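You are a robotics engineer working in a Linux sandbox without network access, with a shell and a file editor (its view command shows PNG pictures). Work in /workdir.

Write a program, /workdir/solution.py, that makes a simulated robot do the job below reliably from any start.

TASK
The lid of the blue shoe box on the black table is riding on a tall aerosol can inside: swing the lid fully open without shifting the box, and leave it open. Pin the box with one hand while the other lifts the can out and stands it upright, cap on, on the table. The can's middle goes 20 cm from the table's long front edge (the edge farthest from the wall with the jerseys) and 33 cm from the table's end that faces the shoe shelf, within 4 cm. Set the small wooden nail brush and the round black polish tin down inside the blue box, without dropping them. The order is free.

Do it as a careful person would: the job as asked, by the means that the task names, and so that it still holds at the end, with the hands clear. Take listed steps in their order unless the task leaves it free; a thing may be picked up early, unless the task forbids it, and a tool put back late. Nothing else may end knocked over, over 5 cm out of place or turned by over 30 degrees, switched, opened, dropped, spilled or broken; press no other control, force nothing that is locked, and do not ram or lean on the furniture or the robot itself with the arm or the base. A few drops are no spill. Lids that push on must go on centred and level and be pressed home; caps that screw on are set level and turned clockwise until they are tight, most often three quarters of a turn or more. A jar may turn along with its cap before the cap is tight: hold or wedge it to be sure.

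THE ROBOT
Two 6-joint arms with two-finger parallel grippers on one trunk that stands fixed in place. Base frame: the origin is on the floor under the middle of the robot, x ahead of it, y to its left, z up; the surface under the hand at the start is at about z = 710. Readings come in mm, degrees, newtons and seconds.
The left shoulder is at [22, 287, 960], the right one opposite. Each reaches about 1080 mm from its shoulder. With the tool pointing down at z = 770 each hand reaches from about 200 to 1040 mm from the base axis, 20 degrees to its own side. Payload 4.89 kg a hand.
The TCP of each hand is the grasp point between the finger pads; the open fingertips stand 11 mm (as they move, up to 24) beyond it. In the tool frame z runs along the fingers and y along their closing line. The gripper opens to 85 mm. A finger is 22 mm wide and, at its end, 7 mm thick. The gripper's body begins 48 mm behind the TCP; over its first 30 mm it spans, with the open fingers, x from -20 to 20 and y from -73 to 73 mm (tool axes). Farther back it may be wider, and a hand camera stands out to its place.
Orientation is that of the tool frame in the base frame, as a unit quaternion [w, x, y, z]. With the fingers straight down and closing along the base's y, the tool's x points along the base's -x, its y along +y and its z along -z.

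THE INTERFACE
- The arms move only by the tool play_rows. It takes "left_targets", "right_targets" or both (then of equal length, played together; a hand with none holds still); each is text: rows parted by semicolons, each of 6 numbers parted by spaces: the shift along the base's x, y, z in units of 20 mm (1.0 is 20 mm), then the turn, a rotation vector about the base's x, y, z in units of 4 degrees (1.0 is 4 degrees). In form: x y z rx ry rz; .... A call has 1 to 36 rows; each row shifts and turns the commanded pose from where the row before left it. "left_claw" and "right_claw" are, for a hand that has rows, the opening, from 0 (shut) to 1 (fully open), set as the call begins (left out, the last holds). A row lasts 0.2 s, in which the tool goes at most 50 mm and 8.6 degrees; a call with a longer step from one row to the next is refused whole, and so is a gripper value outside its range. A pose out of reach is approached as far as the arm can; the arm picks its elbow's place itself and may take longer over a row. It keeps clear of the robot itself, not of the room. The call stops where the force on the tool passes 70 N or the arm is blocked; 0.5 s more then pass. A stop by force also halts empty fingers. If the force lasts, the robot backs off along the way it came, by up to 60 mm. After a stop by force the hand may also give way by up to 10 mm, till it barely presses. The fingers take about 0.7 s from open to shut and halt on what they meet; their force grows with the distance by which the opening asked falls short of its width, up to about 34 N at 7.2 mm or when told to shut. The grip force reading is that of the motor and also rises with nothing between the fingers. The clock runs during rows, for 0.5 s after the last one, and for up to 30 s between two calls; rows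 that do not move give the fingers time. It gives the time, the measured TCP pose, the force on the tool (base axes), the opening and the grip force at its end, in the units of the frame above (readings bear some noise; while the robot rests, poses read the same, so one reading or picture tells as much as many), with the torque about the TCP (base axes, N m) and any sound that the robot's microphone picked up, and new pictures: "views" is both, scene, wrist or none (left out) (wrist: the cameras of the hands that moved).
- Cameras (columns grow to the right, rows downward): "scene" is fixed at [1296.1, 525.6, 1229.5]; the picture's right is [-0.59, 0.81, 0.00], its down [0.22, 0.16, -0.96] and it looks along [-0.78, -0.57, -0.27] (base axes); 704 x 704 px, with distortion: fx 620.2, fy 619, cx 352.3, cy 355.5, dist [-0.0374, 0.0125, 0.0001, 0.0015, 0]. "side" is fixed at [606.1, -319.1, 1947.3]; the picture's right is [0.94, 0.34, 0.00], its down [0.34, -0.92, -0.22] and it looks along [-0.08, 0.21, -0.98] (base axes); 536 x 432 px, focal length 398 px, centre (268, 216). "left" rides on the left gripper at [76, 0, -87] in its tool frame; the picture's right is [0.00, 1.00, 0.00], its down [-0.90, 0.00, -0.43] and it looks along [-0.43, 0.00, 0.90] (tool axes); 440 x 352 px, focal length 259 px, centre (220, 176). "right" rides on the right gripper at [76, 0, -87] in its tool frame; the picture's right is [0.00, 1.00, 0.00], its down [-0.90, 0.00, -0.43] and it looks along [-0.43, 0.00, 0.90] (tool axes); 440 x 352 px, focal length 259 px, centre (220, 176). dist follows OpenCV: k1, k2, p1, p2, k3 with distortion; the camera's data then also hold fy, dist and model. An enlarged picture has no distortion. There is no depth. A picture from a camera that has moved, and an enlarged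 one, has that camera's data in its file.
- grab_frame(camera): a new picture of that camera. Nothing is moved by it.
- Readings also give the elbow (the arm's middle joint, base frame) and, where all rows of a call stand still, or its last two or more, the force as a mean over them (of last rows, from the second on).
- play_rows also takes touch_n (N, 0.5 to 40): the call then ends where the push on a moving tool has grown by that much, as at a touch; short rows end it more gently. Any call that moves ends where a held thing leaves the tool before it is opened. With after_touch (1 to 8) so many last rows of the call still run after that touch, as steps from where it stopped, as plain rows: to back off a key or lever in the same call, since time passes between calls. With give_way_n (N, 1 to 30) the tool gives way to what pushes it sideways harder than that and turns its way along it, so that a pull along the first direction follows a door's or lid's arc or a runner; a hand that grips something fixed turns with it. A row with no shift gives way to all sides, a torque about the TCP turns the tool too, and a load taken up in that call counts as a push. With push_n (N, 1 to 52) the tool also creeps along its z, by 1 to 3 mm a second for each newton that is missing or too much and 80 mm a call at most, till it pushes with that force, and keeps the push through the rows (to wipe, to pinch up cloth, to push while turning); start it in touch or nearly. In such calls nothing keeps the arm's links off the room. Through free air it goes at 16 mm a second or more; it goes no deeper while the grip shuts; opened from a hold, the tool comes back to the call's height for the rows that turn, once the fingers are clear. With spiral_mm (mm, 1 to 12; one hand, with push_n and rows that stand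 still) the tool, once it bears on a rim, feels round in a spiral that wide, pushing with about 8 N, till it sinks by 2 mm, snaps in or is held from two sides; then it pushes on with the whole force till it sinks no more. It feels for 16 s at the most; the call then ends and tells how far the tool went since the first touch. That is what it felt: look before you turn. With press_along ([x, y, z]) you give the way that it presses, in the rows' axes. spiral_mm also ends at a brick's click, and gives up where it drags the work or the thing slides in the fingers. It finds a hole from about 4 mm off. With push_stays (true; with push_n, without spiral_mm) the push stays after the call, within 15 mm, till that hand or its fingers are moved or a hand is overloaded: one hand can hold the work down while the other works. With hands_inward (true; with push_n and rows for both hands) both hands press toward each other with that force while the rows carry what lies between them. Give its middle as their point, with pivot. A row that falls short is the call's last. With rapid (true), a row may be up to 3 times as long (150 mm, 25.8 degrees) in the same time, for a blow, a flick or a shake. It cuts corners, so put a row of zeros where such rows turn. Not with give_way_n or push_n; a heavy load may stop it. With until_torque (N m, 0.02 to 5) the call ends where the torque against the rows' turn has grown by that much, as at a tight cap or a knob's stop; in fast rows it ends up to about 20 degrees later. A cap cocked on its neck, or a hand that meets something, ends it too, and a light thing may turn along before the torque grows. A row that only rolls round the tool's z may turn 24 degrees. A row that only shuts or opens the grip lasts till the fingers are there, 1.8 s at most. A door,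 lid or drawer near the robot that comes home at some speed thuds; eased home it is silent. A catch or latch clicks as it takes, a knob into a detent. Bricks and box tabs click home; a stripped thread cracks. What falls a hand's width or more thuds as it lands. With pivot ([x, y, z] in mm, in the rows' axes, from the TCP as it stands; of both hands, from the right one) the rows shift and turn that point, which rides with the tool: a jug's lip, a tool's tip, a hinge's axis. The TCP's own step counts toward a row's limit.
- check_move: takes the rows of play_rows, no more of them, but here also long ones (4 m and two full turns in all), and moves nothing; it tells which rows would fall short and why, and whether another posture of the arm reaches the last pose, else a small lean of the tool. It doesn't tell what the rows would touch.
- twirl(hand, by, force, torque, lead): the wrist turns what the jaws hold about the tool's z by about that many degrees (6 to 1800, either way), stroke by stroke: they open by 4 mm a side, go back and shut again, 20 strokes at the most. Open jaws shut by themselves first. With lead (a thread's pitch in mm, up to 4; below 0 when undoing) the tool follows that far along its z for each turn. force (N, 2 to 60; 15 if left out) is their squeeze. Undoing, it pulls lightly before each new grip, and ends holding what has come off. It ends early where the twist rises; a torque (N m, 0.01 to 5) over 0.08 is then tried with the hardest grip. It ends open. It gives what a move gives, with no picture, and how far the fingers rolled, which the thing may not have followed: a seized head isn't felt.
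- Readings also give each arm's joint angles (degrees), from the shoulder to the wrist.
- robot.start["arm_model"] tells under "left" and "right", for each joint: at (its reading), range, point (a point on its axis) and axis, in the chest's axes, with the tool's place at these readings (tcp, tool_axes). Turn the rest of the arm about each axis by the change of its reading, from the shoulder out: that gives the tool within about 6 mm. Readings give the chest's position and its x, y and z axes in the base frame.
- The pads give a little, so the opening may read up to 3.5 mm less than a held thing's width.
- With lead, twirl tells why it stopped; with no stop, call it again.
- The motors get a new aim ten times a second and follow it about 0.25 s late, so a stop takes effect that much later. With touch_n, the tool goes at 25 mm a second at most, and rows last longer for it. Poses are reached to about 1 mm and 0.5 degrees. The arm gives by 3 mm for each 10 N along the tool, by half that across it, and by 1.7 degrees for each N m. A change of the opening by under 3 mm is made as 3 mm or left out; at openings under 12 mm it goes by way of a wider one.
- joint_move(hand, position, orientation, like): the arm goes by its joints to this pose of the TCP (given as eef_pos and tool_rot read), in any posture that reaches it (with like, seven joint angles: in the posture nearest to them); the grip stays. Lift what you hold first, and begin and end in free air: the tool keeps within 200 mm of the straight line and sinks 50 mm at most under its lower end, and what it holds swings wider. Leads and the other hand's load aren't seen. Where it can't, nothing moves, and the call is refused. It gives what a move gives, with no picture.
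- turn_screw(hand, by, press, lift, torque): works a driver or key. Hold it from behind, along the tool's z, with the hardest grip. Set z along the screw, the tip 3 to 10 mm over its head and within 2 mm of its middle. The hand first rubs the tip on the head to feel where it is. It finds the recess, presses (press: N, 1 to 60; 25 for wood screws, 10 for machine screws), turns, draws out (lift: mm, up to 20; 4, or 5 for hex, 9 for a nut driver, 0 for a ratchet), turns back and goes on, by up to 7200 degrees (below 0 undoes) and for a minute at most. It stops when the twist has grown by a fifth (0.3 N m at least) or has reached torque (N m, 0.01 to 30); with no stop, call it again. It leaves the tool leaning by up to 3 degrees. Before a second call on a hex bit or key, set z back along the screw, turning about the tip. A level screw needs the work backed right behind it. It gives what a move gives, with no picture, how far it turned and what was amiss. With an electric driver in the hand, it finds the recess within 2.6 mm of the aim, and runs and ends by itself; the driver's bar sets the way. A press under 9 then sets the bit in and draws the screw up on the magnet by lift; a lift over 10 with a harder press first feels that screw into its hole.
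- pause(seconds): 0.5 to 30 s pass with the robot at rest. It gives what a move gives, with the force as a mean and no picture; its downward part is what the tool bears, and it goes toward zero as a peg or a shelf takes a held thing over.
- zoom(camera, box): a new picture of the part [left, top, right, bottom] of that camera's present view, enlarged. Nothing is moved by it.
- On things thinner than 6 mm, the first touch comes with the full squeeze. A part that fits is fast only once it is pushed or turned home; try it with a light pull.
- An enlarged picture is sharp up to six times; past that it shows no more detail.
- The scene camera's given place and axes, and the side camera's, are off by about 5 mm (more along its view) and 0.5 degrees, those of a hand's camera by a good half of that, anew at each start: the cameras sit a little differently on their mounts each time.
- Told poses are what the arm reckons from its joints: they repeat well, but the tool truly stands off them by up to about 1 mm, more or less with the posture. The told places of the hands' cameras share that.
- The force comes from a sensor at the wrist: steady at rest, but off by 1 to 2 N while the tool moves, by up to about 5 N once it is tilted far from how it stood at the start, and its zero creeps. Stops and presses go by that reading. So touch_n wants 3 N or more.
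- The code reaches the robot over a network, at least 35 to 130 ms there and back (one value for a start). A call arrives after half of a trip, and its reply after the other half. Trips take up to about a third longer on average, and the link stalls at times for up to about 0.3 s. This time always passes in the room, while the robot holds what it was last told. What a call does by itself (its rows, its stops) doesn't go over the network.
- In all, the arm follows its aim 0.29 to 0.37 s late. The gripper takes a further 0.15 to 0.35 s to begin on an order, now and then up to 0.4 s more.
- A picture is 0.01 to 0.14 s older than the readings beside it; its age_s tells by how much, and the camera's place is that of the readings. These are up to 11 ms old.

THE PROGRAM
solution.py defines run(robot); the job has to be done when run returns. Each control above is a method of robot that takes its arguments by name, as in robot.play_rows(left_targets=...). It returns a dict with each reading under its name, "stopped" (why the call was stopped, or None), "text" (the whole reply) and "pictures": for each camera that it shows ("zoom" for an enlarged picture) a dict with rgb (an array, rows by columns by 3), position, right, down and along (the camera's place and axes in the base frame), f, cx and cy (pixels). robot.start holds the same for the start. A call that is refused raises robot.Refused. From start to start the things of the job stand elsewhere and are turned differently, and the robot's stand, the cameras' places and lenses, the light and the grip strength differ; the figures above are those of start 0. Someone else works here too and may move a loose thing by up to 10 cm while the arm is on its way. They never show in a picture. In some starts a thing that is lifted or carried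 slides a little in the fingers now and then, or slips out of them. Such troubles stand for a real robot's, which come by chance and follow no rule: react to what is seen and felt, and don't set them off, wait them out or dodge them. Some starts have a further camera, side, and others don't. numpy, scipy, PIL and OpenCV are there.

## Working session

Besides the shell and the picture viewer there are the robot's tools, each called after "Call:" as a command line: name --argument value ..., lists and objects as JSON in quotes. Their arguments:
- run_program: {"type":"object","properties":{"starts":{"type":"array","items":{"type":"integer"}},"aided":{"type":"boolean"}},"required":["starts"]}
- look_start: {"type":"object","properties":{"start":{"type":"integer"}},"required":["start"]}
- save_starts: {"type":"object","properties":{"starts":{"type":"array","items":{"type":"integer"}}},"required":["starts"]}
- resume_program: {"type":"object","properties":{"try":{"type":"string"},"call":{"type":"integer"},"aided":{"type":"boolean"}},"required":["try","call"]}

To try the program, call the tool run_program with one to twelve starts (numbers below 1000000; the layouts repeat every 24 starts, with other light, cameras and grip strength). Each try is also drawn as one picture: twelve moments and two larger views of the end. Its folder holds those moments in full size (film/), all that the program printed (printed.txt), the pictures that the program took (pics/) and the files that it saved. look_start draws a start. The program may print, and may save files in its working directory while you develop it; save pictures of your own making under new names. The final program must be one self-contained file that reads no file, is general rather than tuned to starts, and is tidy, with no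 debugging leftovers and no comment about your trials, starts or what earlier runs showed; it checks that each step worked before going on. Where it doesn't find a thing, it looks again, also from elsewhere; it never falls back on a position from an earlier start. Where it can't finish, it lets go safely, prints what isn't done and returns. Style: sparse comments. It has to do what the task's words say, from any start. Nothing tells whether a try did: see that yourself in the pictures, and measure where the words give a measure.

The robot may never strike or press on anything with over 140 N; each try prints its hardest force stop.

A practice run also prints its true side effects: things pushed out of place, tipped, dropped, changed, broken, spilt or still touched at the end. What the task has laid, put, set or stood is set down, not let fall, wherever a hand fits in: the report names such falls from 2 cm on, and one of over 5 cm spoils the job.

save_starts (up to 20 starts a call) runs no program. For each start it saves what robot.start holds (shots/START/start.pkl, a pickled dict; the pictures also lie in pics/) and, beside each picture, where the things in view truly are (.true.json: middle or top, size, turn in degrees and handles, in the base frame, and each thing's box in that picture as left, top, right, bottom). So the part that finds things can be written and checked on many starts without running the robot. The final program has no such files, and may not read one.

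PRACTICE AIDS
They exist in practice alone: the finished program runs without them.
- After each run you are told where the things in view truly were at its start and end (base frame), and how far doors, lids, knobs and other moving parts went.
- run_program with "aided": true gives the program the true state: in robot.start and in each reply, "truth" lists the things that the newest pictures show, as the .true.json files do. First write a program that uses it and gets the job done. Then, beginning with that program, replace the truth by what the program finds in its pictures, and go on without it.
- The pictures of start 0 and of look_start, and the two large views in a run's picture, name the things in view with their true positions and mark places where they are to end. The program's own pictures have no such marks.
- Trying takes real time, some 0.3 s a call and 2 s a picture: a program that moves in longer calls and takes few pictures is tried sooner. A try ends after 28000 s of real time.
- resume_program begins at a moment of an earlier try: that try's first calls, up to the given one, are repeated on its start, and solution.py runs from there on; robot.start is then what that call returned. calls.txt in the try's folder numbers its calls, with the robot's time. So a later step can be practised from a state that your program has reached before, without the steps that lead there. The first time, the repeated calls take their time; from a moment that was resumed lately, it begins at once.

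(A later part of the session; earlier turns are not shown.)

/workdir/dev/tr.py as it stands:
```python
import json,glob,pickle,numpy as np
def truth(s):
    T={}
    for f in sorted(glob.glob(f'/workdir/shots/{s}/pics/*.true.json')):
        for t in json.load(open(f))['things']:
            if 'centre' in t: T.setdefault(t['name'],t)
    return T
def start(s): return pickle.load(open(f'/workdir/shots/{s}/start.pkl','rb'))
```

View /workdir/dev/m_scene0.png

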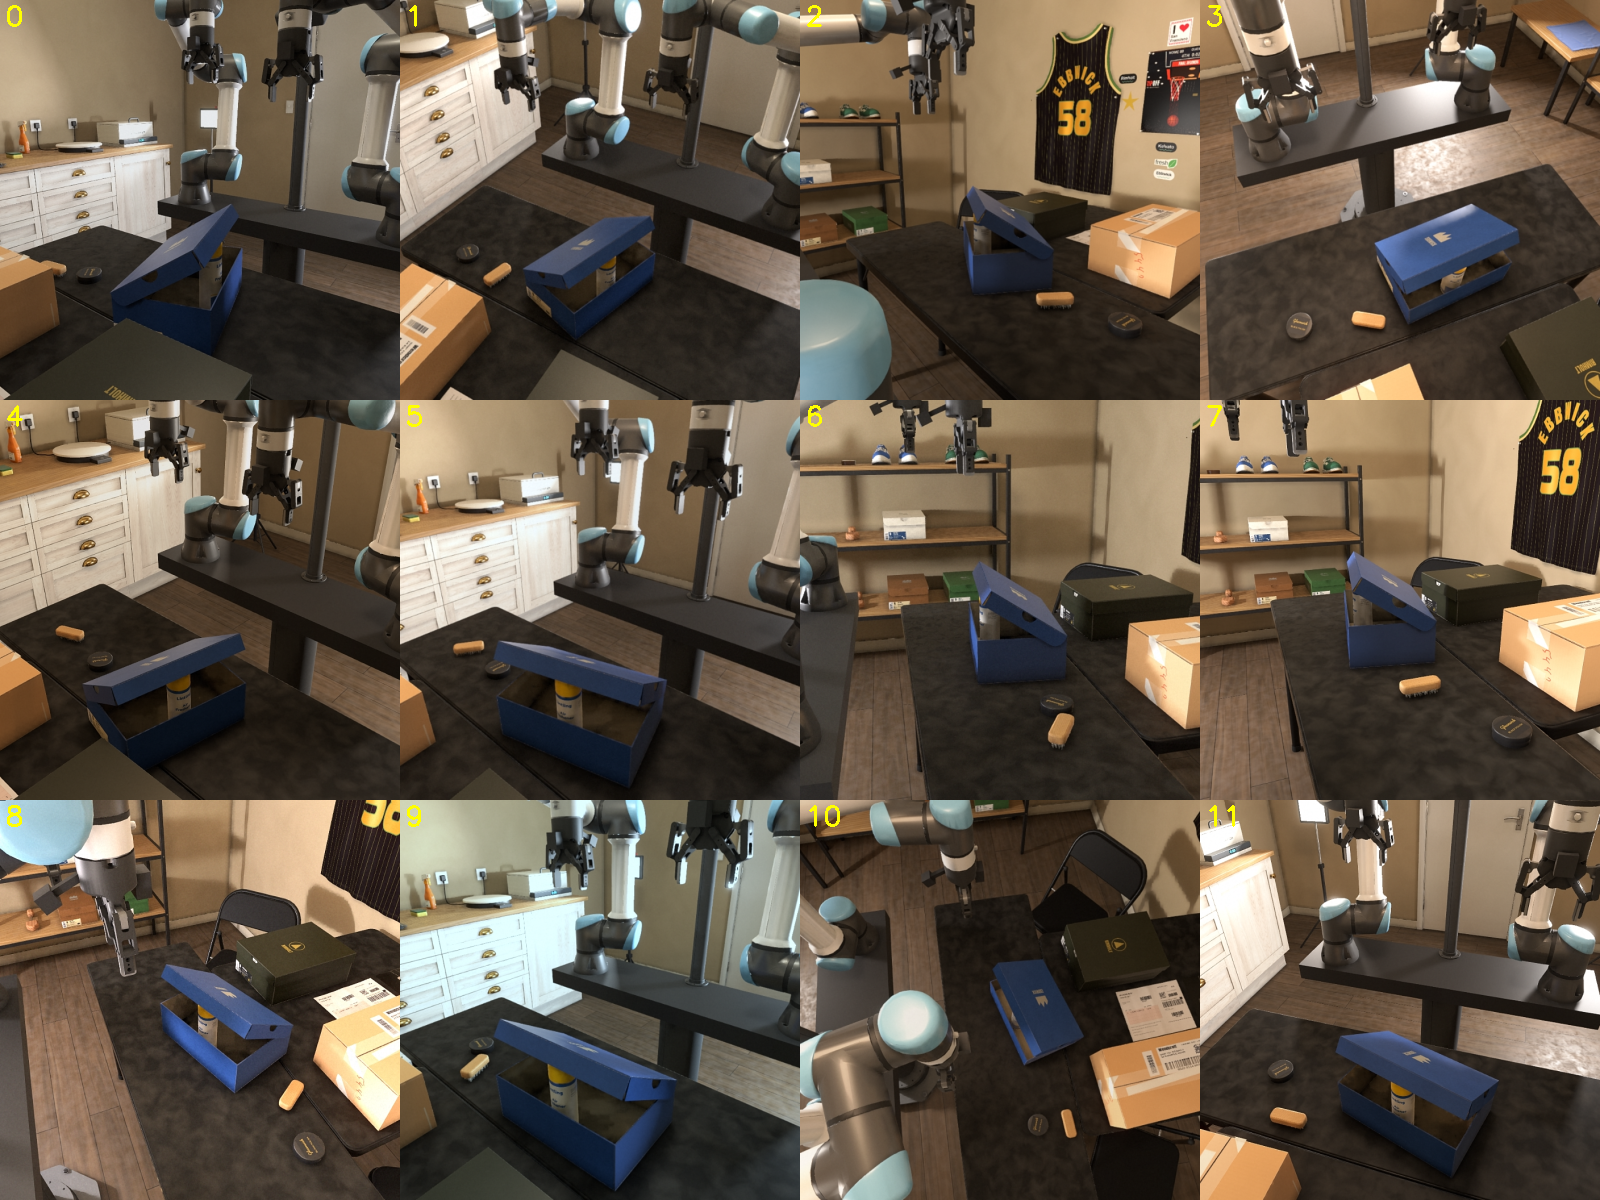

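View /workdir/dev/m_left0.png

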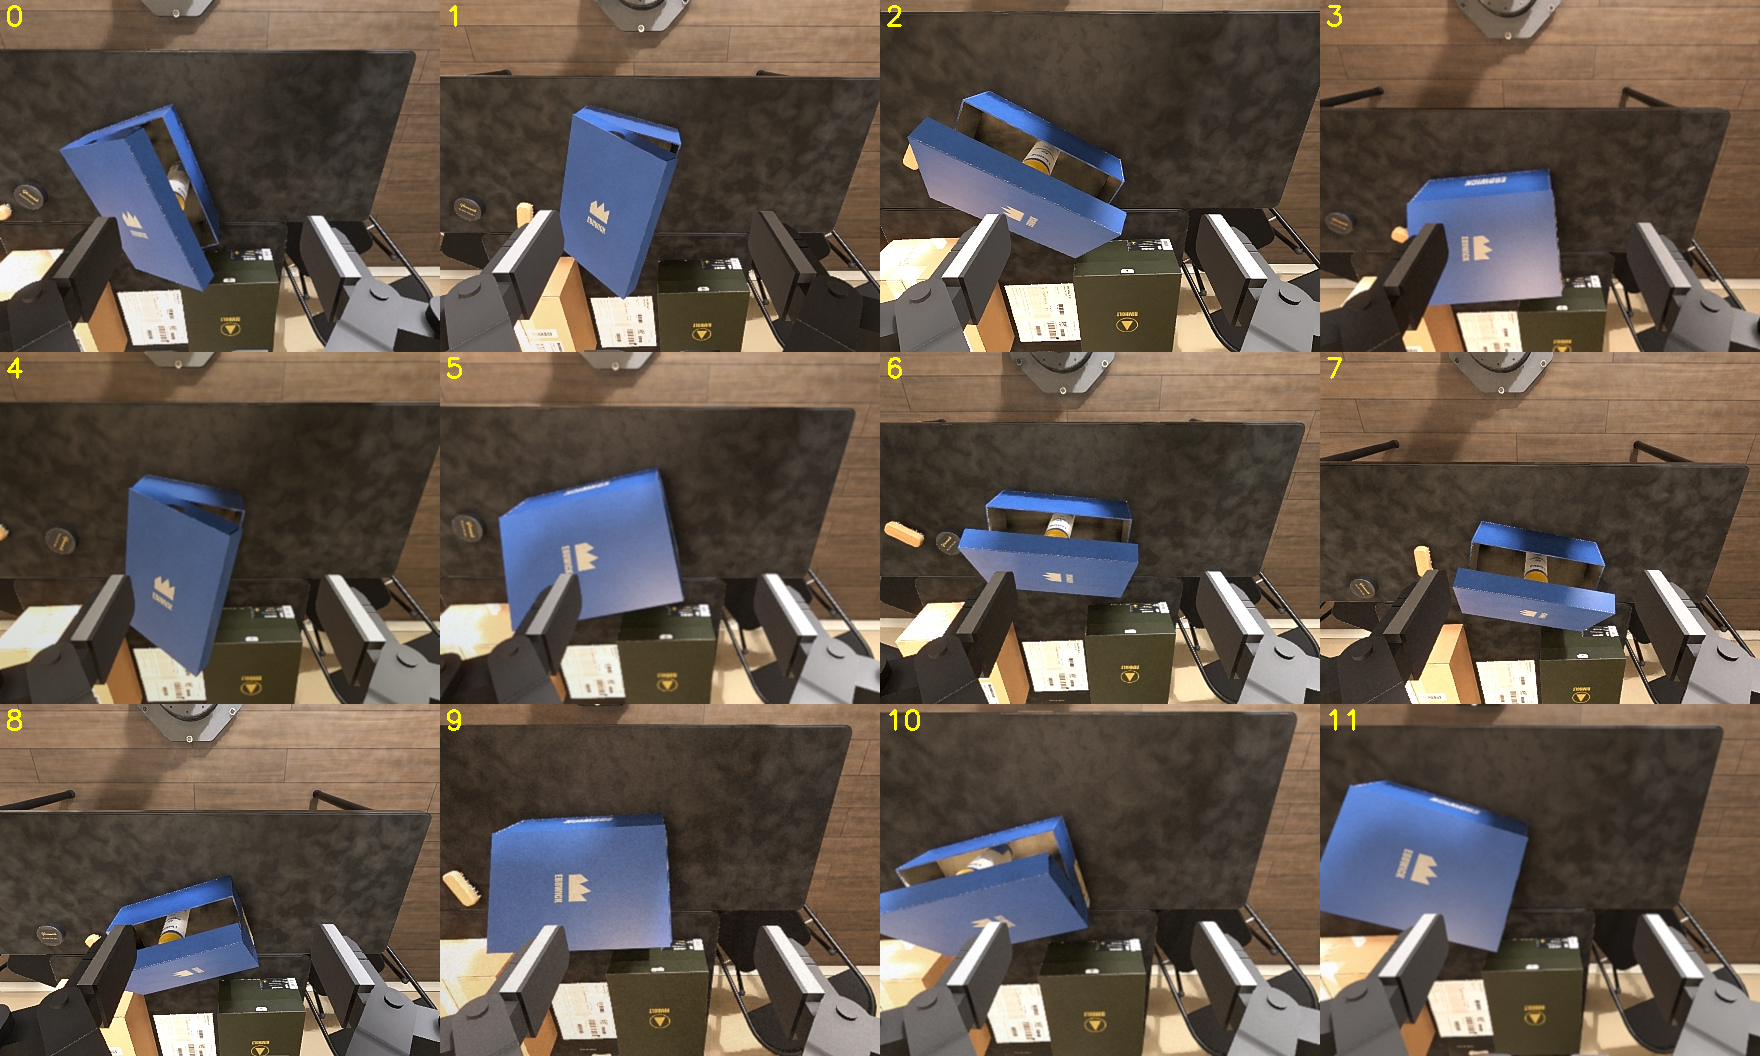

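View /workdir/dev/m_scene1.png

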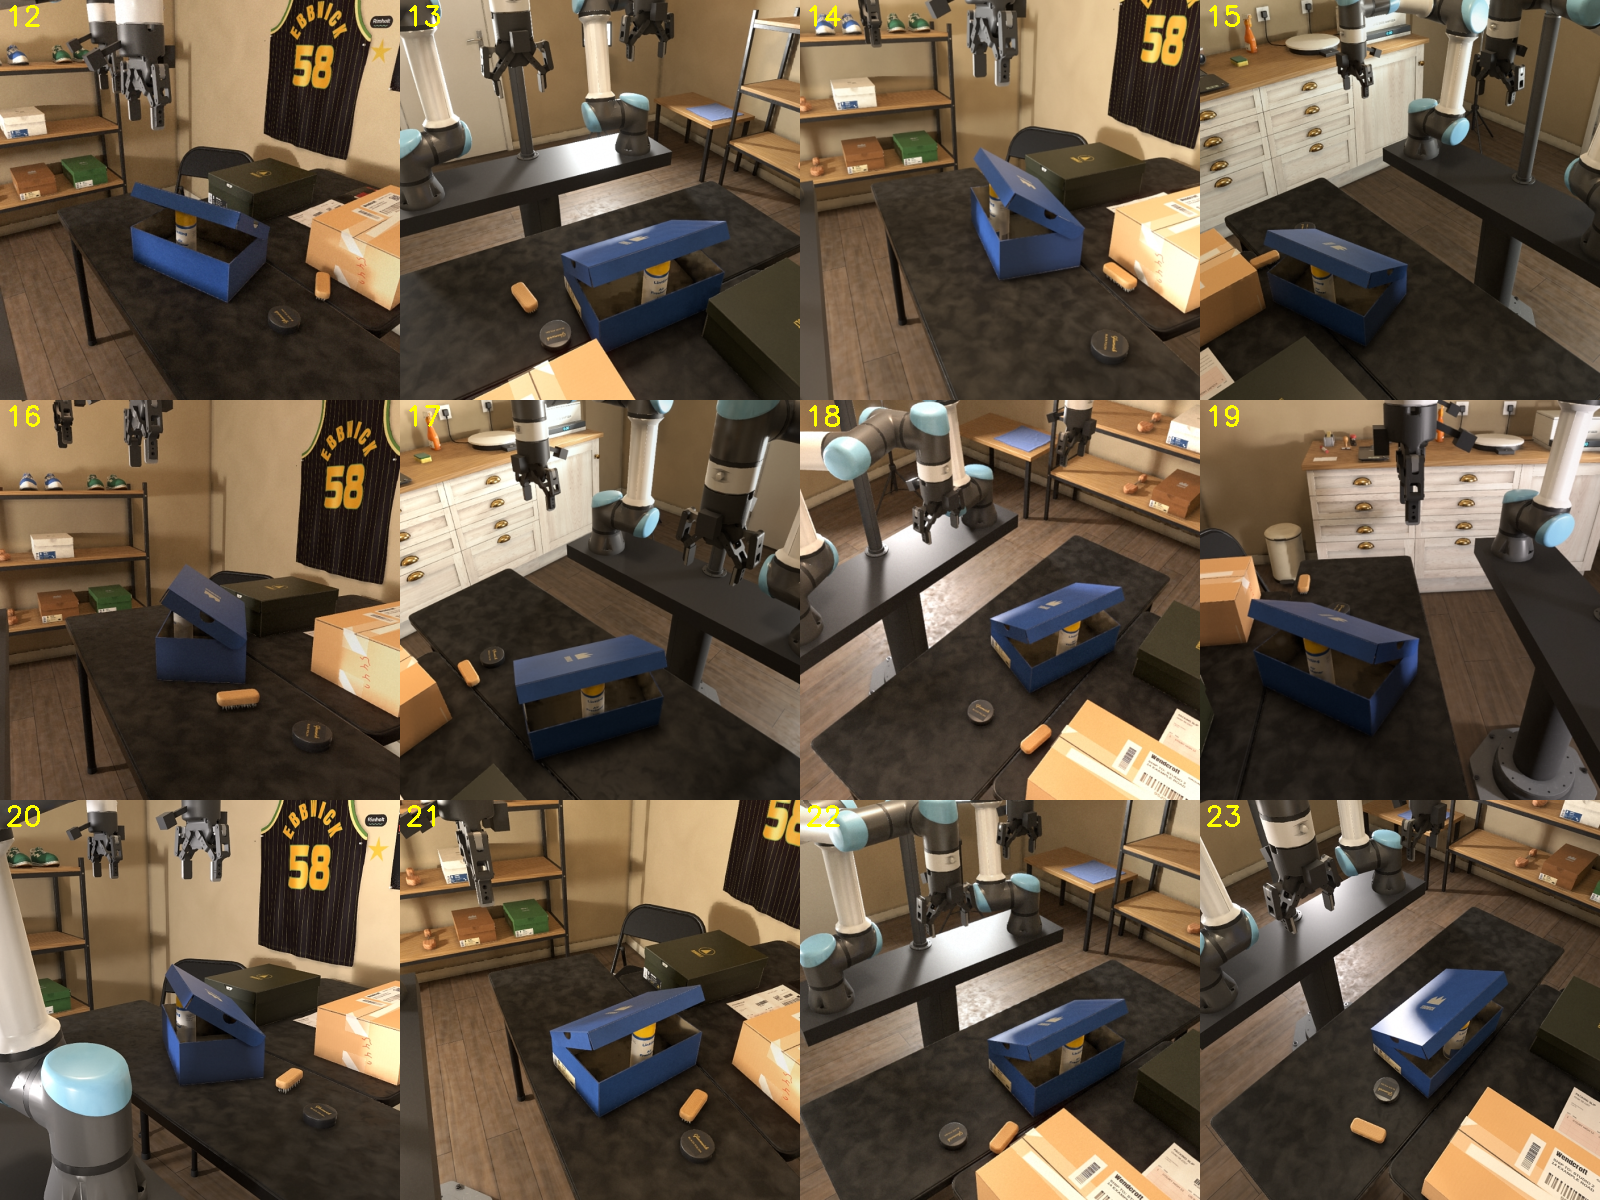

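View /workdir/dev/m_right1.png

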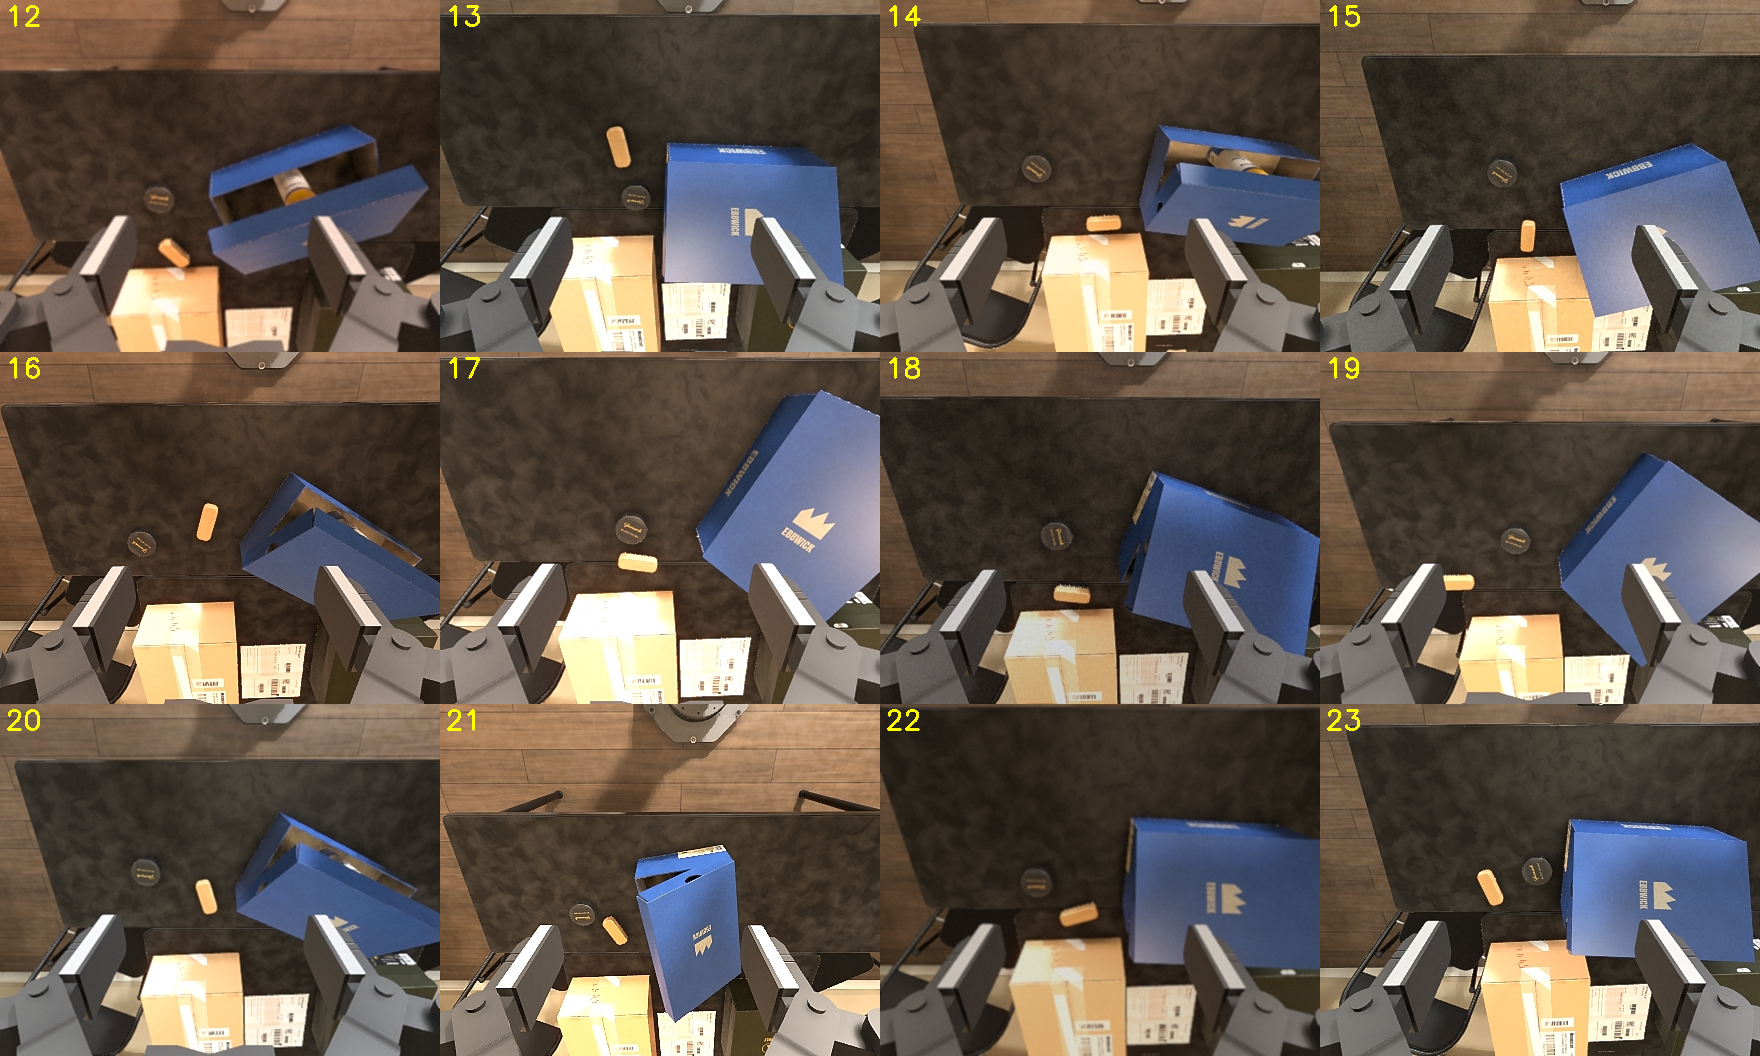

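View /workdir/runs/002_start1/pics/000_scene.png

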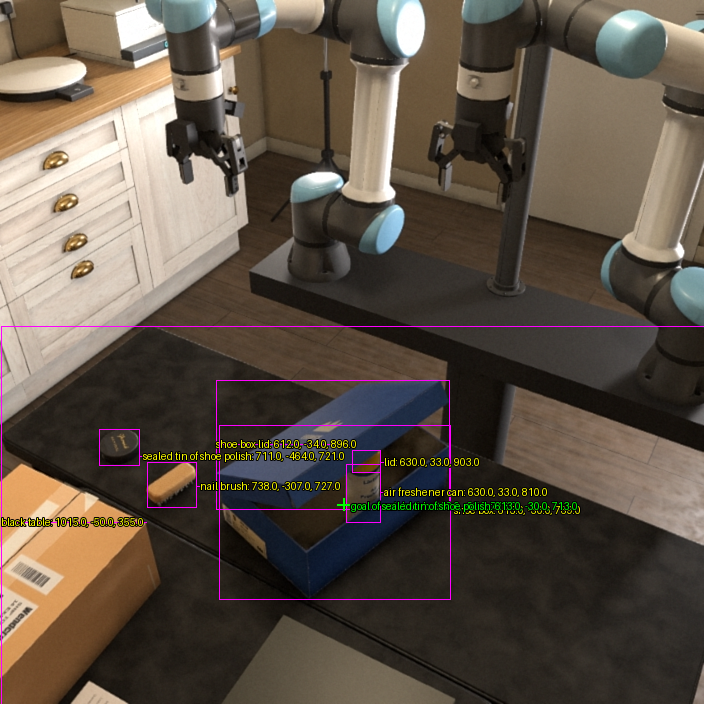

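```bash
cd /workdir; python3 -c "
import json,glob
seen=set()
for f in sorted(glob.glob('shots/*/pics/*.true.json')):
    d=json.load(open(f))
    if set(d)!={'time_s','things'}: print(f,d.keys())
    for t in d['things']:
        if 'centre' not in t:
            print(f,t)
"
```

```text
shots/1/pics/000_left.true.json {'name': 'blue shoe box', 'top': [613.0, -30.0, 713.0], 'size': [220.0, 326.0], 'yaw': 74.0}
shots/1/pics/000_right.true.json {'name': 'blue shoe box', 'top': [613.0, -30.0, 713.0], 'size': [220.0, 326.0], 'yaw': 74.0}
shots/1/pics/000_scene.true.json {'name': 'blue shoe box', 'top': [613.0, -30.0, 713.0], 'size': [220.0, 326.0], 'yaw': 74.0}
shots/1/pics/000_side.true.json {'name': 'blue shoe box', 'top': [613.0, -30.0, 713.0], 'size': [220.0, 326.0], 'yaw': 74.0}
shots/11/pics/000_left.true.json {'name': 'blue shoe box', 'top': [625.0, 52.0, 713.0], 'size': [220.0, 326.0], 'yaw': -17.0}
shots/11/pics/000_right.true.json {'name': 'blue shoe box', 'top': [625.0, 52.0, 713.0], 'size': [220.0, 326.0], 'yaw': -17.0}
shots/11/pics/000_scene.true.json {'name': 'blue shoe box', 'top': [625.0, 52.0, 713.0], 'size': [220.0, 326.0], 'yaw': -17.0}
shots/11/pics/000_side.true.json {'name': 'blue shoe box', 'top': [625.0, 52.0, 713.0], 'size': [220.0, 326.0], 'yaw': -17.0}
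shots/13/pics/000_left.true.json {'name': 'blue shoe box', 'top': [695.0, 58.0, 713.0], 'size': [220.0, 326.0], 'yaw': -2.0}
shots/13/pics/000_right.true.json {'name': 'blue shoe box', 'top': [695.0, 58.0, 713.0], 'size': [220.0, 326.0], 'yaw': -2.0}
shots/13/pics/000_scene.true.json {'name': 'blue shoe box', 'top': [695.0, 58.0, 713.0], 'size': [220.0, 326.0], 'yaw': -2.0}
shots/13/pics/000_side.true.json {'name': 'blue shoe box', 'top': [695.0, 58.0, 713.0], 'size': [220.0, 326.0], 'yaw': -2.0}
shots/15/pics/000_left.true.json {'name': 'blue shoe box', 'top': [763.0, -32.0, 713.0], 'size': [220.0, 326.0], 'yaw': 19.0}
shots/15/pics/000_right.true.json {'name': 'blue shoe box', 'top': [763.0, -32.0, 713.0], 'size': [220.0, 326.0], 'yaw': 19.0}
shots/15/pics/000_scene.true.json {'name': 'blue shoe box', 'top': [763.0, -32.0, 713.0], 'size': [220.0, 326.0], 'yaw': 19.0}
shots/15/pics/000_side.true.json {'name': 'blue shoe box', 'top': [763.0, -32.0, 713.0], 'size': [220.0, 326.0], 'yaw': 19.0}
shots/18/pics/000_left.true.json {'name': 'blue shoe box', 'top': [666.0, 108.0, 713.0], 'size': [220.0, 326.0], 'yaw': -19.0}
shots/18/pics/000_right.true.json {'name': 'blue shoe box', 'top': [666.0, 108.0, 713.0], 'size': [220.0, 326.0], 'yaw': -19.0}
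shots/18/pics/000_scene.true.json {'name': 'blue shoe box', 'top': [666.0, 108.0, 713.0], 'size': [220.0, 326.0], 'yaw': -19.0}
shots/18/pics/000_side.true.json {'name': 'blue shoe box', 'top': [666.0, 108.0, 713.0], 'size': [220.0, 326.0], 'yaw': -19.0}
shots/19/pics/000_left.true.json {'name': 'blue shoe box', 'top': [670.0, 84.0, 713.0], 'size': [220.0, 326.0], 'yaw': 57.0}
shots/19/pics/000_right.true.json {'name': 'blue shoe box', 'top': [670.0, 84.0, 713.0], 'size': [220.0, 326.0], 'yaw': 57.0}
shots/19/pics/000_scene.true.json {'name': 'blue shoe box', 'top': [670.0, 84.0, 713.0], 'size': [220.0, 326.0], 'yaw': 57.0}
shots/19/pics/000_side.true.json {'name': 'blue shoe box', 'top': [670.0, 84.0, 713.0], 'size': [220.0, 326.0], 'yaw': 57.0}
shots/21/pics/000_left.true.json {'name': 'blue shoe box', 'top': [673.0, -72.0, 713.0], 'size': [220.0, 326.0], 'yaw': -80.0}
shots/21/pics/000_right.true.json {'name': 'blue shoe box', 'top': [673.0, -72.0, 713.0], 'size': [220.0, 326.0], 'yaw': -80.0}
shots/21/pics/000_scene.true.json {'name': 'blue shoe box', 'top': [673.0, -72.0, 713.0], 'size': [220.0, 326.0], 'yaw': -80.0}
shots/21/pics/000_side.true.json {'name': 'blue shoe box', 'top': [673.0, -72.0, 713.0], 'size': [220.0, 326.0], 'yaw': -80.0}
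shots/22/pics/000_left.true.json {'name': 'blue shoe box', 'top': [690.0, 32.0, 713.0], 'size': [220.0, 326.0], 'yaw': -3.0}
shots/22/pics/000_right.true.json {'name': 'blue shoe box', 'top': [690.0, 32.0, 713.0], 'size': [220.0, 326.0], 'yaw': -3.0}
shots/22/pics/000_scene.true.json {'name': 'blue shoe box', 'top': [690.0, 32.0, 713.0], 'size': [220.0, 326.0], 'yaw': -3.0}
shots/22/pics/000_side.true.json {'name': 'blue shoe box', 'top': [690.0, 32.0, 713.0], 'size': [220.0, 326.0], 'yaw': -3.0}
shots/4/pics/000_left.true.json {'name': 'blue shoe box', 'top': [696.0, 77.0, 713.0], 'size': [220.0, 326.0], 'yaw': 79.0}
shots/4/pics/000_right.true.json {'name': 'blue shoe box', 'top': [696.0, 77.0, 713.0], 'size': [220.0, 326.0], 'yaw': 79.0}
shots/4/pics/000_scene.true.json {'name': 'blue shoe box', 'top': [696.0, 77.0, 713.0], 'size': [220.0, 326.0], 'yaw': 79.0}
shots/4/pics/000_side.true.json {'name': 'blue shoe box', 'top': [696.0, 77.0, 713.0], 'size': [220.0, 326.0], 'yaw': 79.0}
shots/5/pics/000_left.true.json {'name': 'blue shoe box', 'top': [638.0, 45.0, 713.0], 'size': [220.0, 326.0], 'yaw': 14.0}
shots/5/pics/000_right.true.json {'name': 'blue shoe box', 'top': [638.0, 45.0, 713.0], 'size': [220.0, 326.0], 'yaw': 14.0}
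shots/5/pics/000_scene.true.json {'name': 'blue shoe box', 'top': [638.0, 45.0, 713.0], 'size': [220.0, 326.0], 'yaw': 14.0}
shots/5/pics/000_side.true.json {'name': 'blue shoe box', 'top': [638.0, 45.0, 713.0], 'size': [220.0, 326.0], 'yaw': 14.0}
shots/8/pics/000_left.true.json {'name': 'blue shoe box', 'top': [736.0, 37.0, 713.0], 'size': [220.0, 326.0], 'yaw': -162.0}
shots/8/pics/000_right.true.json {'name': 'blue shoe box', 'top': [736.0, 37.0, 713.0], 'size': [220.0, 326.0], 'yaw': -162.0}
shots/8/pics/000_scene.true.json {'name': 'blue shoe box', 'top': [736.0, 37.0, 713.0], 'size': [220.0, 326.0], 'yaw': -162.0}
shots/8/pics/000_side.true.json {'name': 'blue shoe box', 'top': [736.0, 37.0, 713.0], 'size': [220.0, 326.0], 'yaw': -162.0}
shots/9/pics/000_left.true.json {'name': 'blue shoe box', 'top': [661.0, 105.0, 713.0], 'size': [220.0, 326.0], 'yaw': 3.0}
shots/9/pics/000_right.true.json {'name': 'blue shoe box', 'top': [661.0, 105.0, 713.0], 'size': [220.0, 326.0], 'yaw': 3.0}
shots/9/pics/000_scene.true.json {'name': 'blue shoe box', 'top': [661.0, 105.0, 713.0], 'size': [220.0, 326.0], 'yaw': 3.0}
shots/9/pics/000_side.true.json {'name': 'blue shoe box', 'top': [661.0, 105.0, 713.0], 'size': [220.0, 326.0], 'yaw': 3.0}
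```

```bash
cd /workdir/dev
cat > base.py <<'E'
import numpy as np
import cv2
from scipy.spatial.transform import Rotation as Rot

UP = np.array([0.0, 0.0, 1.0])
def unit(v):
    v = np.asarray(v, float)
    return v / np.linalg.norm(v)
def frame(z, y):
    z = unit(z)
    y = unit(y - np.dot(y, z) * z)
    return np.column_stack([np.cross(y, z), y, z])
def ik(s, p, R, flip=1):
    w = np.asarray(p) - 242.0 * R[:, 2] - np.array([60, s * 420, 960.0])
    rho = np.hypot(w[0], w[1])
    if rho < 140: return None
    phi = np.arctan2(w[1], w[0]) + s * np.arcsin(134.0 / rho)
    er = np.array([np.cos(phi), np.sin(phi), 0]); el = np.array([-np.sin(phi), np.cos(phi), 0])
    z = R[:, 2]
    q5 = flip * np.arccos(np.clip(-s * z @ el, -1, 1))
    a = np.arctan2(-flip * z[2], flip * z @ er)
    if flip < 0: a %= 2*np.pi
    n = np.sin(a) * er + np.cos(a) * UP
    x, h = w @ er - 100 * np.sin(a), w[2] - 100 * np.cos(a)
    c = (x * x + h * h - 425 ** 2 - 392 ** 2) / (2 * 425 * 392)
    if abs(c) > 1: return None
    q3 = np.arccos(c)
    q1 = np.arctan2(x, h) - np.arctan2(392 * np.sin(q3), 425 + 392 * c)
    q4 = q1 + q3 + np.pi / 2 - a
    q6 = s * np.arctan2(-R[:, 1] @ n, -R[:, 0] @ n)
    return np.degrees([-s * phi, q1, 0, q3, q4, q5, q6])

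class Bot:
    def __init__(s, robot):
        s.robot = robot; s.last = robot.start
    def pose(s, h):
        w, x, y, z = s.last[h + '_tool_rot']
        return np.array(s.last[h + '_eef_pos'], float), Rot.from_quat([x, y, z, w]).as_matrix()
    def go(s, h, poses, claw=None, step=40, turn=7, still=0, **kw):
        p, R = s.pose(h); rows = []
        for p1, R1 in poses:
            d = np.asarray(p1) - p; r = np.degrees(Rot.from_matrix(R1 @ R.T).as_rotvec())
            n = int(max(1, np.ceil(np.linalg.norm(d) / step), np.ceil(np.linalg.norm(r) / turn)))
            rows += [np.r_[d / n / 20, r / n / 4]] * n
            p, R = np.asarray(p1), R1
        rows += [np.zeros(6)] * still
        for i in range(0, len(rows), 36):
            a = {h + '_targets': ';'.join(' '.join('%.4f' % v for v in r) for r in rows[i:i + 36])}
            if claw is not None: a[h + '_claw'] = claw
            s.last = s.robot.play_rows(**a, **kw)
            if s.last['stopped']:
                print('STOP', s.last['stopped']); break
        return s.last
    def jm(s, h, p, R, like=None):
        x, y, z, w = Rot.from_matrix(R).as_quat()
        a = {} if like is None else {'like': [float(v) for v in like]}
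        s.last = s.robot.joint_move(hand=h, position=[float(v) for v in p], orientation=[w, x, y, z], **a)
        return s.last
def things(r):
    return {t['name']: t for t in r.get('truth', [])}
E
python3 -c "
from base import *; from tr import *
for s in (0,1,2):
    d=start(s)
    class R: start=d
    b=Bot(R)
    for h,sg in (('left',1),('right',-1)):
        print(np.round(ik(sg,*b.pose(h)),1), d[h+'_joint angles'])
"
cat > e1.py <<'E'
def cage(c, yaw, th, sig, r, beta, ys, depth=8):
    u = np.array([np.cos(yaw), np.sin(yaw), 0]); v = np.cross(UP, u)
    th = np.radians(th); beta=np.radians(beta)
    e = np.cos(th) * u + np.sin(th) * UP; n = -np.sin(th) * u + np.cos(th) * UP
    P = np.array([c[0], c[1], 830]) - 113 * u + r * e - 18 * n + sig * 170 * v
    d = -sig * v * np.cos(beta) - UP * np.sin(beta)
    return P + depth * d, frame(d, ys * np.cross(d, e))
def run(robot):
    b = Bot(robot); T = things(robot.start)
    print(robot.start['truth'])
    c = T['shoe box']['centre']; yaw = np.radians(T['shoe box']['yaw'])
    h='left'; sig=1; ys=YS
    def rep(tag):
        r = robot.grab_frame(camera='scene'); t = things(r)
        print(tag, t['shoe box lid']['now'], t['shoe box']['centre'], t['shoe box']['yaw'], b.last[h+'_ft_force'], b.last[h+'_joint angles'], np.round(ik(1,*b.pose(h)),1), b.last['t'])
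    p, R = cage(c, yaw, 33.3, sig, 180, 25, ys)
    b.go(h, [(p - 90 * R[:, 2]+100*UP, R),(p - 90 * R[:, 2], R)], views='wrist'); print(b.last['text']); print(p-90*R[:,2], b.last.keys())
    b.go(h, [(p, R)], step=15, still=3, views='wrist'); rep('in'); print(p, b.pose(h)[0])
    cur=33.3
    for th in (50, 70, 50, 80, 95, 105, 115, 125, 140, 155, 165, 172):
        b.go(h, [cage(c, yaw, a, sig, 180, 25, ys) for a in np.linspace(cur, th, 7)[1:]], still=4); cur=th
        rep(th)
        if 'sound' in b.last['text']: print(b.last['text'])
    p, R = b.pose(h)
    b.go(h, [(p - 90 * R[:, 2], R)], step=15); rep('out')
    robot.pause(seconds=5); rep('later')
E
python3 -c "
from base import *
exec(open('e1.py').read())
for ys in (1,-1):
  for th in (33,90,165):
    p,R=cage([667,14],np.radians(109),th,1,180,25,ys); print(ys,th,np.round(p),np.round(R[:,0],2),np.round(ik(1,p,R)),np.round(ik(-1,p,R)))
"
```

```text
[16.1 -5.6  0.  80.8 75.2 90.  16.1] [16.1, -5.6, 0.0, 80.7, 75.1, 90.0, 16.1]
[ 21.1 -12.2   0.   77.1  64.9  89.9  21.1] [21.1, -12.2, 0.0, 77.1, 64.9, 89.9, 21.2]
[30.3 -3.2  0.  75.1 72.  89.8 30.4] [30.3, -3.2, 0.0, 75.1, 71.9, 89.9, 30.4]
[-6.2 -6.1  0.  83.4 77.3 90.  -6.2] [-6.2, -6.2, 0.0, 83.4, 77.3, 90.0, -6.2]
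[ 5.7 -3.2  0.  83.1 79.9 90.   5.7] [5.7, -3.2, 0.0, 83.1, 79.8, 90.0, 5.7]
[24.7 -9.7  0.  80.2 70.4 90.  24.7] [24.7, -9.7, 0.0, 80.2, 70.4, 90.0, 24.7]
1 33 [498.   6. 910.] [-0.08  0.88  0.46] [ 50.  37.   0. 115. 190. 148. -72.] [ 39.  37.   0. 128. 229. 108. 129.]
1 90 [ 544. -129. 1007.] [0.4  0.14 0.91] [  55.   39.    0.   88.  158.  150. -125.] [ 16.  15.   0. 139. 219.  87. 179.]
1 165 [ 605. -306.  891.] [ 0.41 -0.89  0.21] [ 58.  71.   0.  41. 138. 152. 165.] [ -16.   37.    0.  142.  240.   59. -120.]
-1 33 [498.   6. 910.] [ 0.08 -0.88 -0.46] [ 50.  37.   0. 115. 190. 148. 108.] [ 39.  37.   0. 128. 229. 108. -51.]
-1 90 [ 544. -129. 1007.] [-0.4  -0.14 -0.91] [ 55.  39.   0.  88. 158. 150.  55.] [ 16.  15.   0. 139. 219.  87.  -1.]
-1 165 [ 605. -306.  891.] [-0.41  0.89 -0.21] [ 58.  71.   0.  41. 138. 152. -15.] [-16.  37.   0. 142. 240.  59.  60.]
```

```bash
cd /workdir/dev; (cat base.py; echo "YS=-1"; cat e1.py) > ../solution.py
```

```text
(no output)
```

Call:
run_program --starts '[0]' --aided true

```text
start 0: the program ran to its end; ended at 29 s after 31 calls; force stops 0; side effects: blue box lid is still touched; picture: runs/004_start0/film.png
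truly, at the start (base frame, mm): shoe box lid middle [668.0, 10.0, 896.0], turned to 33.3 degrees (shut 0.0, open 165.0); shoe box middle [667.0, 14.0, 769.0], turned 109.0 degrees; air freshener can middle [646.0, 76.0, 810.0], turned -161.0 degrees; black table middle [1015.0, -50.0, 355.0], turned -90.0 degrees; nail brush middle [764.0, -445.0, 727.0], turned -80.0 degrees; sealed tin of shoe polish middle [713.0, -328.0, 721.0], turned 40.0 degrees; lid middle [646.0, 76.0, 903.0], turned -161.0 degrees
truly, at the end (base frame, mm): shoe box lid middle [678.0, -18.0, 930.0], turned to 53.5 degrees (shut 0.0, open 165.0); shoe box middle [667.0, 14.0, 769.0], turned 109.0 degrees; air freshener can middle [646.0, 75.0, 810.0], turned -161.0 degrees; black table middle [1015.0, -50.0, 355.0], turned -90.0 degrees; nail brush middle [764.0, -445.0, 727.0], turned -80.0 degrees; blue shoe box top [667.0, 14.0, 713.0], turned 109.0 degrees; sealed tin of shoe polish middle [713.0, -328.0, 721.0], turned 40.0 degrees; lid middle [646.0, 75.0, 903.0], turned -161.0 degrees
truly, parts that move: shoe box lid turns from 0 (shut) to 165 (open) degrees: 33.3 at the start, 33.3 to 54.4 on the way, 53.5 at the end
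', 'right_ft_force', 'right_torque', 'right_gripper_width', 'right_gripper_force', 'right_joint angles', 'right_elbow', "left joints allow a turn about the tool's z of", 'chest position', 'chest axes', 'truth', 'pictures'])
in 33.3 [667.0, 14.0, 769.0] 109.0 [-1.0, 2.7, -1.4] [50.2, 37.1, 0.0, 114.9, 189.3, 147.8, 107.2] [ 50.2  37.1   0.  114.9 189.3 147.8 107.2] 6.9
[497.70888534   5.76318668 910.39862864] [497.4   5.9 910.9]
50 43.6 [667.0, 14.0, 769.0] 109.0 [-1.5, 2.7, -1.9] [51.4, 34.2, 0.0, 109.3, 179.0, 148.9, 92.9] [ 51.4  34.2   0.  109.3 179.2 148.9  92.8] 9.7
70 54.4 [667.0, 14.0, 769.0] 109.0 [-1.4, 2.8, -1.5] [52.1, 33.5, 0.0, 104.7, 172.5, 148.8, 83.0] [ 52.1  33.5   0.  104.7 172.4 148.8  83.1] 11.4
50 54.3 [667.0, 14.0, 769.0] 109.0 [-1.4, 2.7, -1.6] [52.1, 33.5, 0.0, 104.8, 172.6, 148.8, 82.9] [ 52.1  33.5   0.  104.7 172.4 148.8  83. ] 12.4
80 53.4 [667.0, 14.0, 769.0] 109.0 [-1.9, 2.9, -1.9] [52.2, 33.9, 0.0, 105.1, 174.2, 149.4, 83.6] [ 52.2  33.9   0.  105.1 174.1 149.4  83.7] 13.8
95 53.4 [667.0, 14.0, 769.0] 109.0 [-1.8, 2.8, -1.8] [52.2, 34.0, 0.0, 105.1, 174.2, 149.4, 83.6] [ 52.2  33.9   0.  105.1 174.1 149.4  83.6] 14.9
105 53.4 [667.0, 14.0, 769.0] 109.0 [-1.7, 2.8, -1.8] [52.2, 34.0, 0.0, 105.1, 174.2, 149.4, 83.6] [ 52.2  33.9   0.  105.1 174.1 149.4  83.6] 15.9
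115 53.4 [667.0, 14.0, 769.0] 109.0 [-1.9, 3.0, -1.9] [52.2, 34.0, 0.0, 105.1, 174.2, 149.4, 83.6] [ 52.2  33.9   0.  105.1 174.1 149.4  83.6] 16.9
125 53.4 [667.0, 14.0, 769.0] 109.0 [-1.7, 2.9, -1.9] [52.2, 34.0, 0.0, 105.1, 174.2, 149.4, 83.6] [ 52.2  33.9   0.  105.1 174.1 149.4  83.6] 18.0
140 53.4 [667.0, 14.0, 769.0] 109.0 [-2.0, 2.7, -1.9] [52.2, 34.0, 0.0, 105.1, 174.2, 149.4, 83.6] [ 52.2  33.9   0.  105.1 174.1 149.4  83.6] 19.0
155 53.4 [667.0, 14.0, 769.0] 109.0 [-1.6, 2.9, -1.7] [52.2, 34.0, 0.0, 105.1, 174.2, 149.4, 83.6] [ 52.2  33.9   0.  105.1 174.1 149.4  83.6] 20.0
165 53.4 [667.0, 14.0, 769.0] 109.0 [-1.8, 2.8, -1.7] [52.2, 34.0, 0.0, 105.1, 174.2, 149.4, 83.6] [ 52.2  33.9   0.  105.1 174.1 149.4  83.6] 21.0
172 53.4 [667.0, 14.0, 769.0] 109.0 [-2.0, 2.9, -1.8] [52.2, 34.0, 0.0, 105.1, 174.2, 149.4, 83.6] [ 52.2  33.9   0.  105.1 174.1 149.4  83.6] 22.1
out 53.6 [667.0, 14.0, 769.0] 109.0 [-1.7, 2.6, -1.7] [52.4, 33.8, 0.0, 105.1, 173.9, 149.4, 83.8] [ 52.4  33.8   0.  105.1 173.7 149.5  83.9] 23.1
later 53.5 [667.0, 14.0, 769.0] 109.0 [-1.7, 2.6, -1.7] [52.4, 33.8, 0.0, 105.1, 173.9, 149.4, 83.8] [ 52.4  33.8   0.  105.1 173.7 149.5  83.9] 23.1
```

```bash
cd /workdir/runs/004_start0; ls . film pics | head -60; cut -c1-400 printed.txt | head -40; head -12 calls.txt | cut -c1-200
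```

```text
.:
calls.txt
film
film.png
pics
printed.txt
solution.py

film:
00_0s.png
01_7s.png
02_10s.png
03_12s.png
04_15s.png
05_16s.png
06_18s.png
07_19s.png
08_21s.png
09_23s.png
10_29s.png
11_29s.png

pics:
000_left.json
000_left.png
000_right.json
000_right.png
000_scene.json
000_scene.png
000_side.json
000_side.png
001_left.json
001_left.png
002_left.json
002_left.png
004_scene.json
004_scene.png
006_scene.json
006_scene.png
008_scene.json
008_scene.png
010_scene.json
010_scene.png
012_scene.json
012_scene.png
014_scene.json
014_scene.png
016_scene.json
016_scene.png
018_scene.json
018_scene.png
020_scene.json
020_scene.png
022_scene.json
022_scene.png
024_scene.json
024_scene.png
026_scene.json
026_scene.png
028_scene.json
[{'name': 'shoe box lid', 'centre': [668.0, 10.0, 896.0], 'handles': [[635.0, 107.0, 925.0], [808.0, 124.0, 899.0]], 'moves': 'turns', 'axis': [0.95, 0.32, 0.0], 'pivot': [704.0, -93.0, 830.0], 'now': 33.3, 'shut_open': [0.0, 165.0]}, {'name': 'shoe box', 'centre': [667.0, 14.0, 769.0], 'size': [226.0, 332.0, 119.0], 'yaw': 109.0, 'tilt': 0, 'foot_top_z': [710.0, 829.0]}, {'name': 'air freshener c
t: 4.3
left_eef_pos: [420.3, -20.6, 947.7]
left_tool_rot: [0.505, -0.532, 0.654, -0.186]
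left_ft_force: [-1.5, 2.5, -0.6]
left_torque: [-0.14, -0.15, -0.42]
left_gripper_width: 85.2
left_gripper_force: 0.1
left_joint angles: [58.8, 28.8, 0.0, 116.9, 170.1, 152.4, 122.1]
left_elbow: [160.0, 241.0, 1332.1]
right_eef_pos: [352.1, -163.0, 1299.8]
right_tool_rot: [0.0, 0.0, 1.0, 0.001]
right_ft_force: [-0.2, -0.2, -0.4]
right_torque: [0.03, -0.06, -0.01]
right_gripper_width: 85.2
right_gripper_force: 0.1
right_joint angles: [21.1, -12.2, 0.0, 77.1, 64.9, 89.9, 21.2]
right_elbow: [-26.0, -445.9, 1375.0]
left joints allow a turn about the tool's z of: [20.0, -50.0]
chest position: [-0.0, 0.1, 960.1]
chest axes: [[1.0, 0.0, 0.0], [0.0, 1.0, 0.0], [0.0, 0.0, 1.0]]
[420.58510903 -20.79265914 948.4342722 ] dict_keys(['stopped', 'text', 't', 'left_eef_pos', 'left_tool_rot', 'left_ft_force', 'left_torque', 'left_gripper_width', 'left_gripper_force', 'left_joint angles', 'left_elbow', 'right_eef_pos', 'right_tool_rot', 'right_ft_force', 'right_torque', 'right_gripper_width', 'right_gripper_force', 'right_joint angles', 'right_elbow', "left joints allow a turn ab
in 33.3 [667.0, 14.0, 769.0] 109.0 [-1.0, 2.7, -1.4] [50.2, 37.1, 0.0, 114.9, 189.3, 147.8, 107.2] [ 50.2  37.1   0.  114.9 189.3 147.8 107.2] 6.9
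[497.70888534   5.76318668 910.39862864] [497.4   5.9 910.9]
50 43.6 [667.0, 14.0, 769.0] 109.0 [-1.5, 2.7, -1.9] [51.4, 34.2, 0.0, 109.3, 179.0, 148.9, 92.9] [ 51.4  34.2   0.  109.3 179.2 148.9  92.8] 9.7
70 54.4 [667.0, 14.0, 769.0] 109.0 [-1.4, 2.8, -1.5] [52.1, 33.5, 0.0, 104.7, 172.5, 148.8, 83.0] [ 52.1  33.5   0.  104.7 172.4 148.8  83.1] 11.4
50 54.3 [667.0, 14.0, 769.0] 109.0 [-1.4, 2.7, -1.6] [52.1, 33.5, 0.0, 104.8, 172.6, 148.8, 82.9] [ 52.1  33.5   0.  104.7 172.4 148.8  83. ] 12.4
80 53.4 [667.0, 14.0, 769.0] 109.0 [-1.9, 2.9, -1.9] [52.2, 33.9, 0.0, 105.1, 174.2, 149.4, 83.6] [ 52.2  33.9   0.  105.1 174.1 149.4  83.7] 13.8
95 53.4 [667.0, 14.0, 769.0] 109.0 [-1.8, 2.8, -1.8] [52.2, 34.0, 0.0, 105.1, 174.2, 149.4, 83.6] [ 52.2  33.9   0.  105.1 174.1 149.4  83.6] 14.9
105 53.4 [667.0, 14.0, 769.0] 109.0 [-1.7, 2.8, -1.8] [52.2, 34.0, 0.0, 105.1, 174.2, 149.4, 83.6] [ 52.2  33.9   0.  105.1 174.1 149.4  83.6] 15.9
115 53.4 [667.0, 14.0, 769.0] 109.0 [-1.9, 3.0, -1.9] [52.2, 34.0, 0.0, 105.1, 174.2, 149.4, 83.6] [ 52.2  33.9   0.  105.1 174.1 149.4  83.6] 16.9
125 53.4 [667.0, 14.0, 769.0] 109.0 [-1.7, 2.9, -1.9] [52.2, 34.0, 0.0, 105.1, 174.2, 149.4, 83.6] [ 52.2  33.9   0.  105.1 174.1 149.4  83.6] 18.0
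140 53.4 [667.0, 14.0, 769.0] 109.0 [-2.0, 2.7, -1.9] [52.2, 34.0, 0.0, 105.1, 174.2, 149.4, 83.6] [ 52.2  33.9   0.  105.1 174.1 149.4  83.6] 19.0
155 53.4 [667.0, 14.0, 769.0] 109.0 [-1.6, 2.9, -1.7] [52.2, 34.0, 0.0, 105.1, 174.2, 149.4, 83.6] [ 52.2  33.9   0.  105.1 174.1 149.4  83.6] 20.0
165 53.4 [667.0, 14.0, 769.0] 109.0 [-1.8, 2.8, -1.7] [52.2, 34.0, 0.0, 105.1, 174.2, 149.4, 83.6] [ 52.2  33.9   0.  105.1 174.1 149.4  83.6] 21.0
172 53.4 [667.0, 14.0, 769.0] 109.0 [-2.0, 2.9, -1.8] [52.2, 34.0, 0.0, 105.1, 174.2, 149.4, 83.6] [ 52.2  33.9   0.  105.1 174.1 149.4  83.6] 22.1
out 53.6 [667.0, 14.0, 769.0] 109.0 [-1.7, 2.6, -1.7] [52.4, 33.8, 0.0, 105.1, 173.9, 149.4, 83.8] [ 52.4  33.8   0.  105.1 173.7 149.5  83.9] 23.1
later 53.5 [667.0, 14.0, 769.0] 109.0 [-1.7, 2.6, -1.7] [52.4, 33.8, 0.0, 105.1, 173.9, 149.4, 83.8] [ 52.4  33.8   0.  105.1 173.7 149.5  83.9] 23.1
1 4.3 s play_rows
2 6.9 s play_rows
3 7.0 s grab_frame
4 9.7 s play_rows
5 9.8 s grab_frame
6 11.4 s play_rows
7 11.5 s grab_frame
8 12.4 s play_rows
9 12.5 s grab_frame
10 13.8 s play_rows
11 13.9 s grab_frame
12 14.9 s play_rows
```

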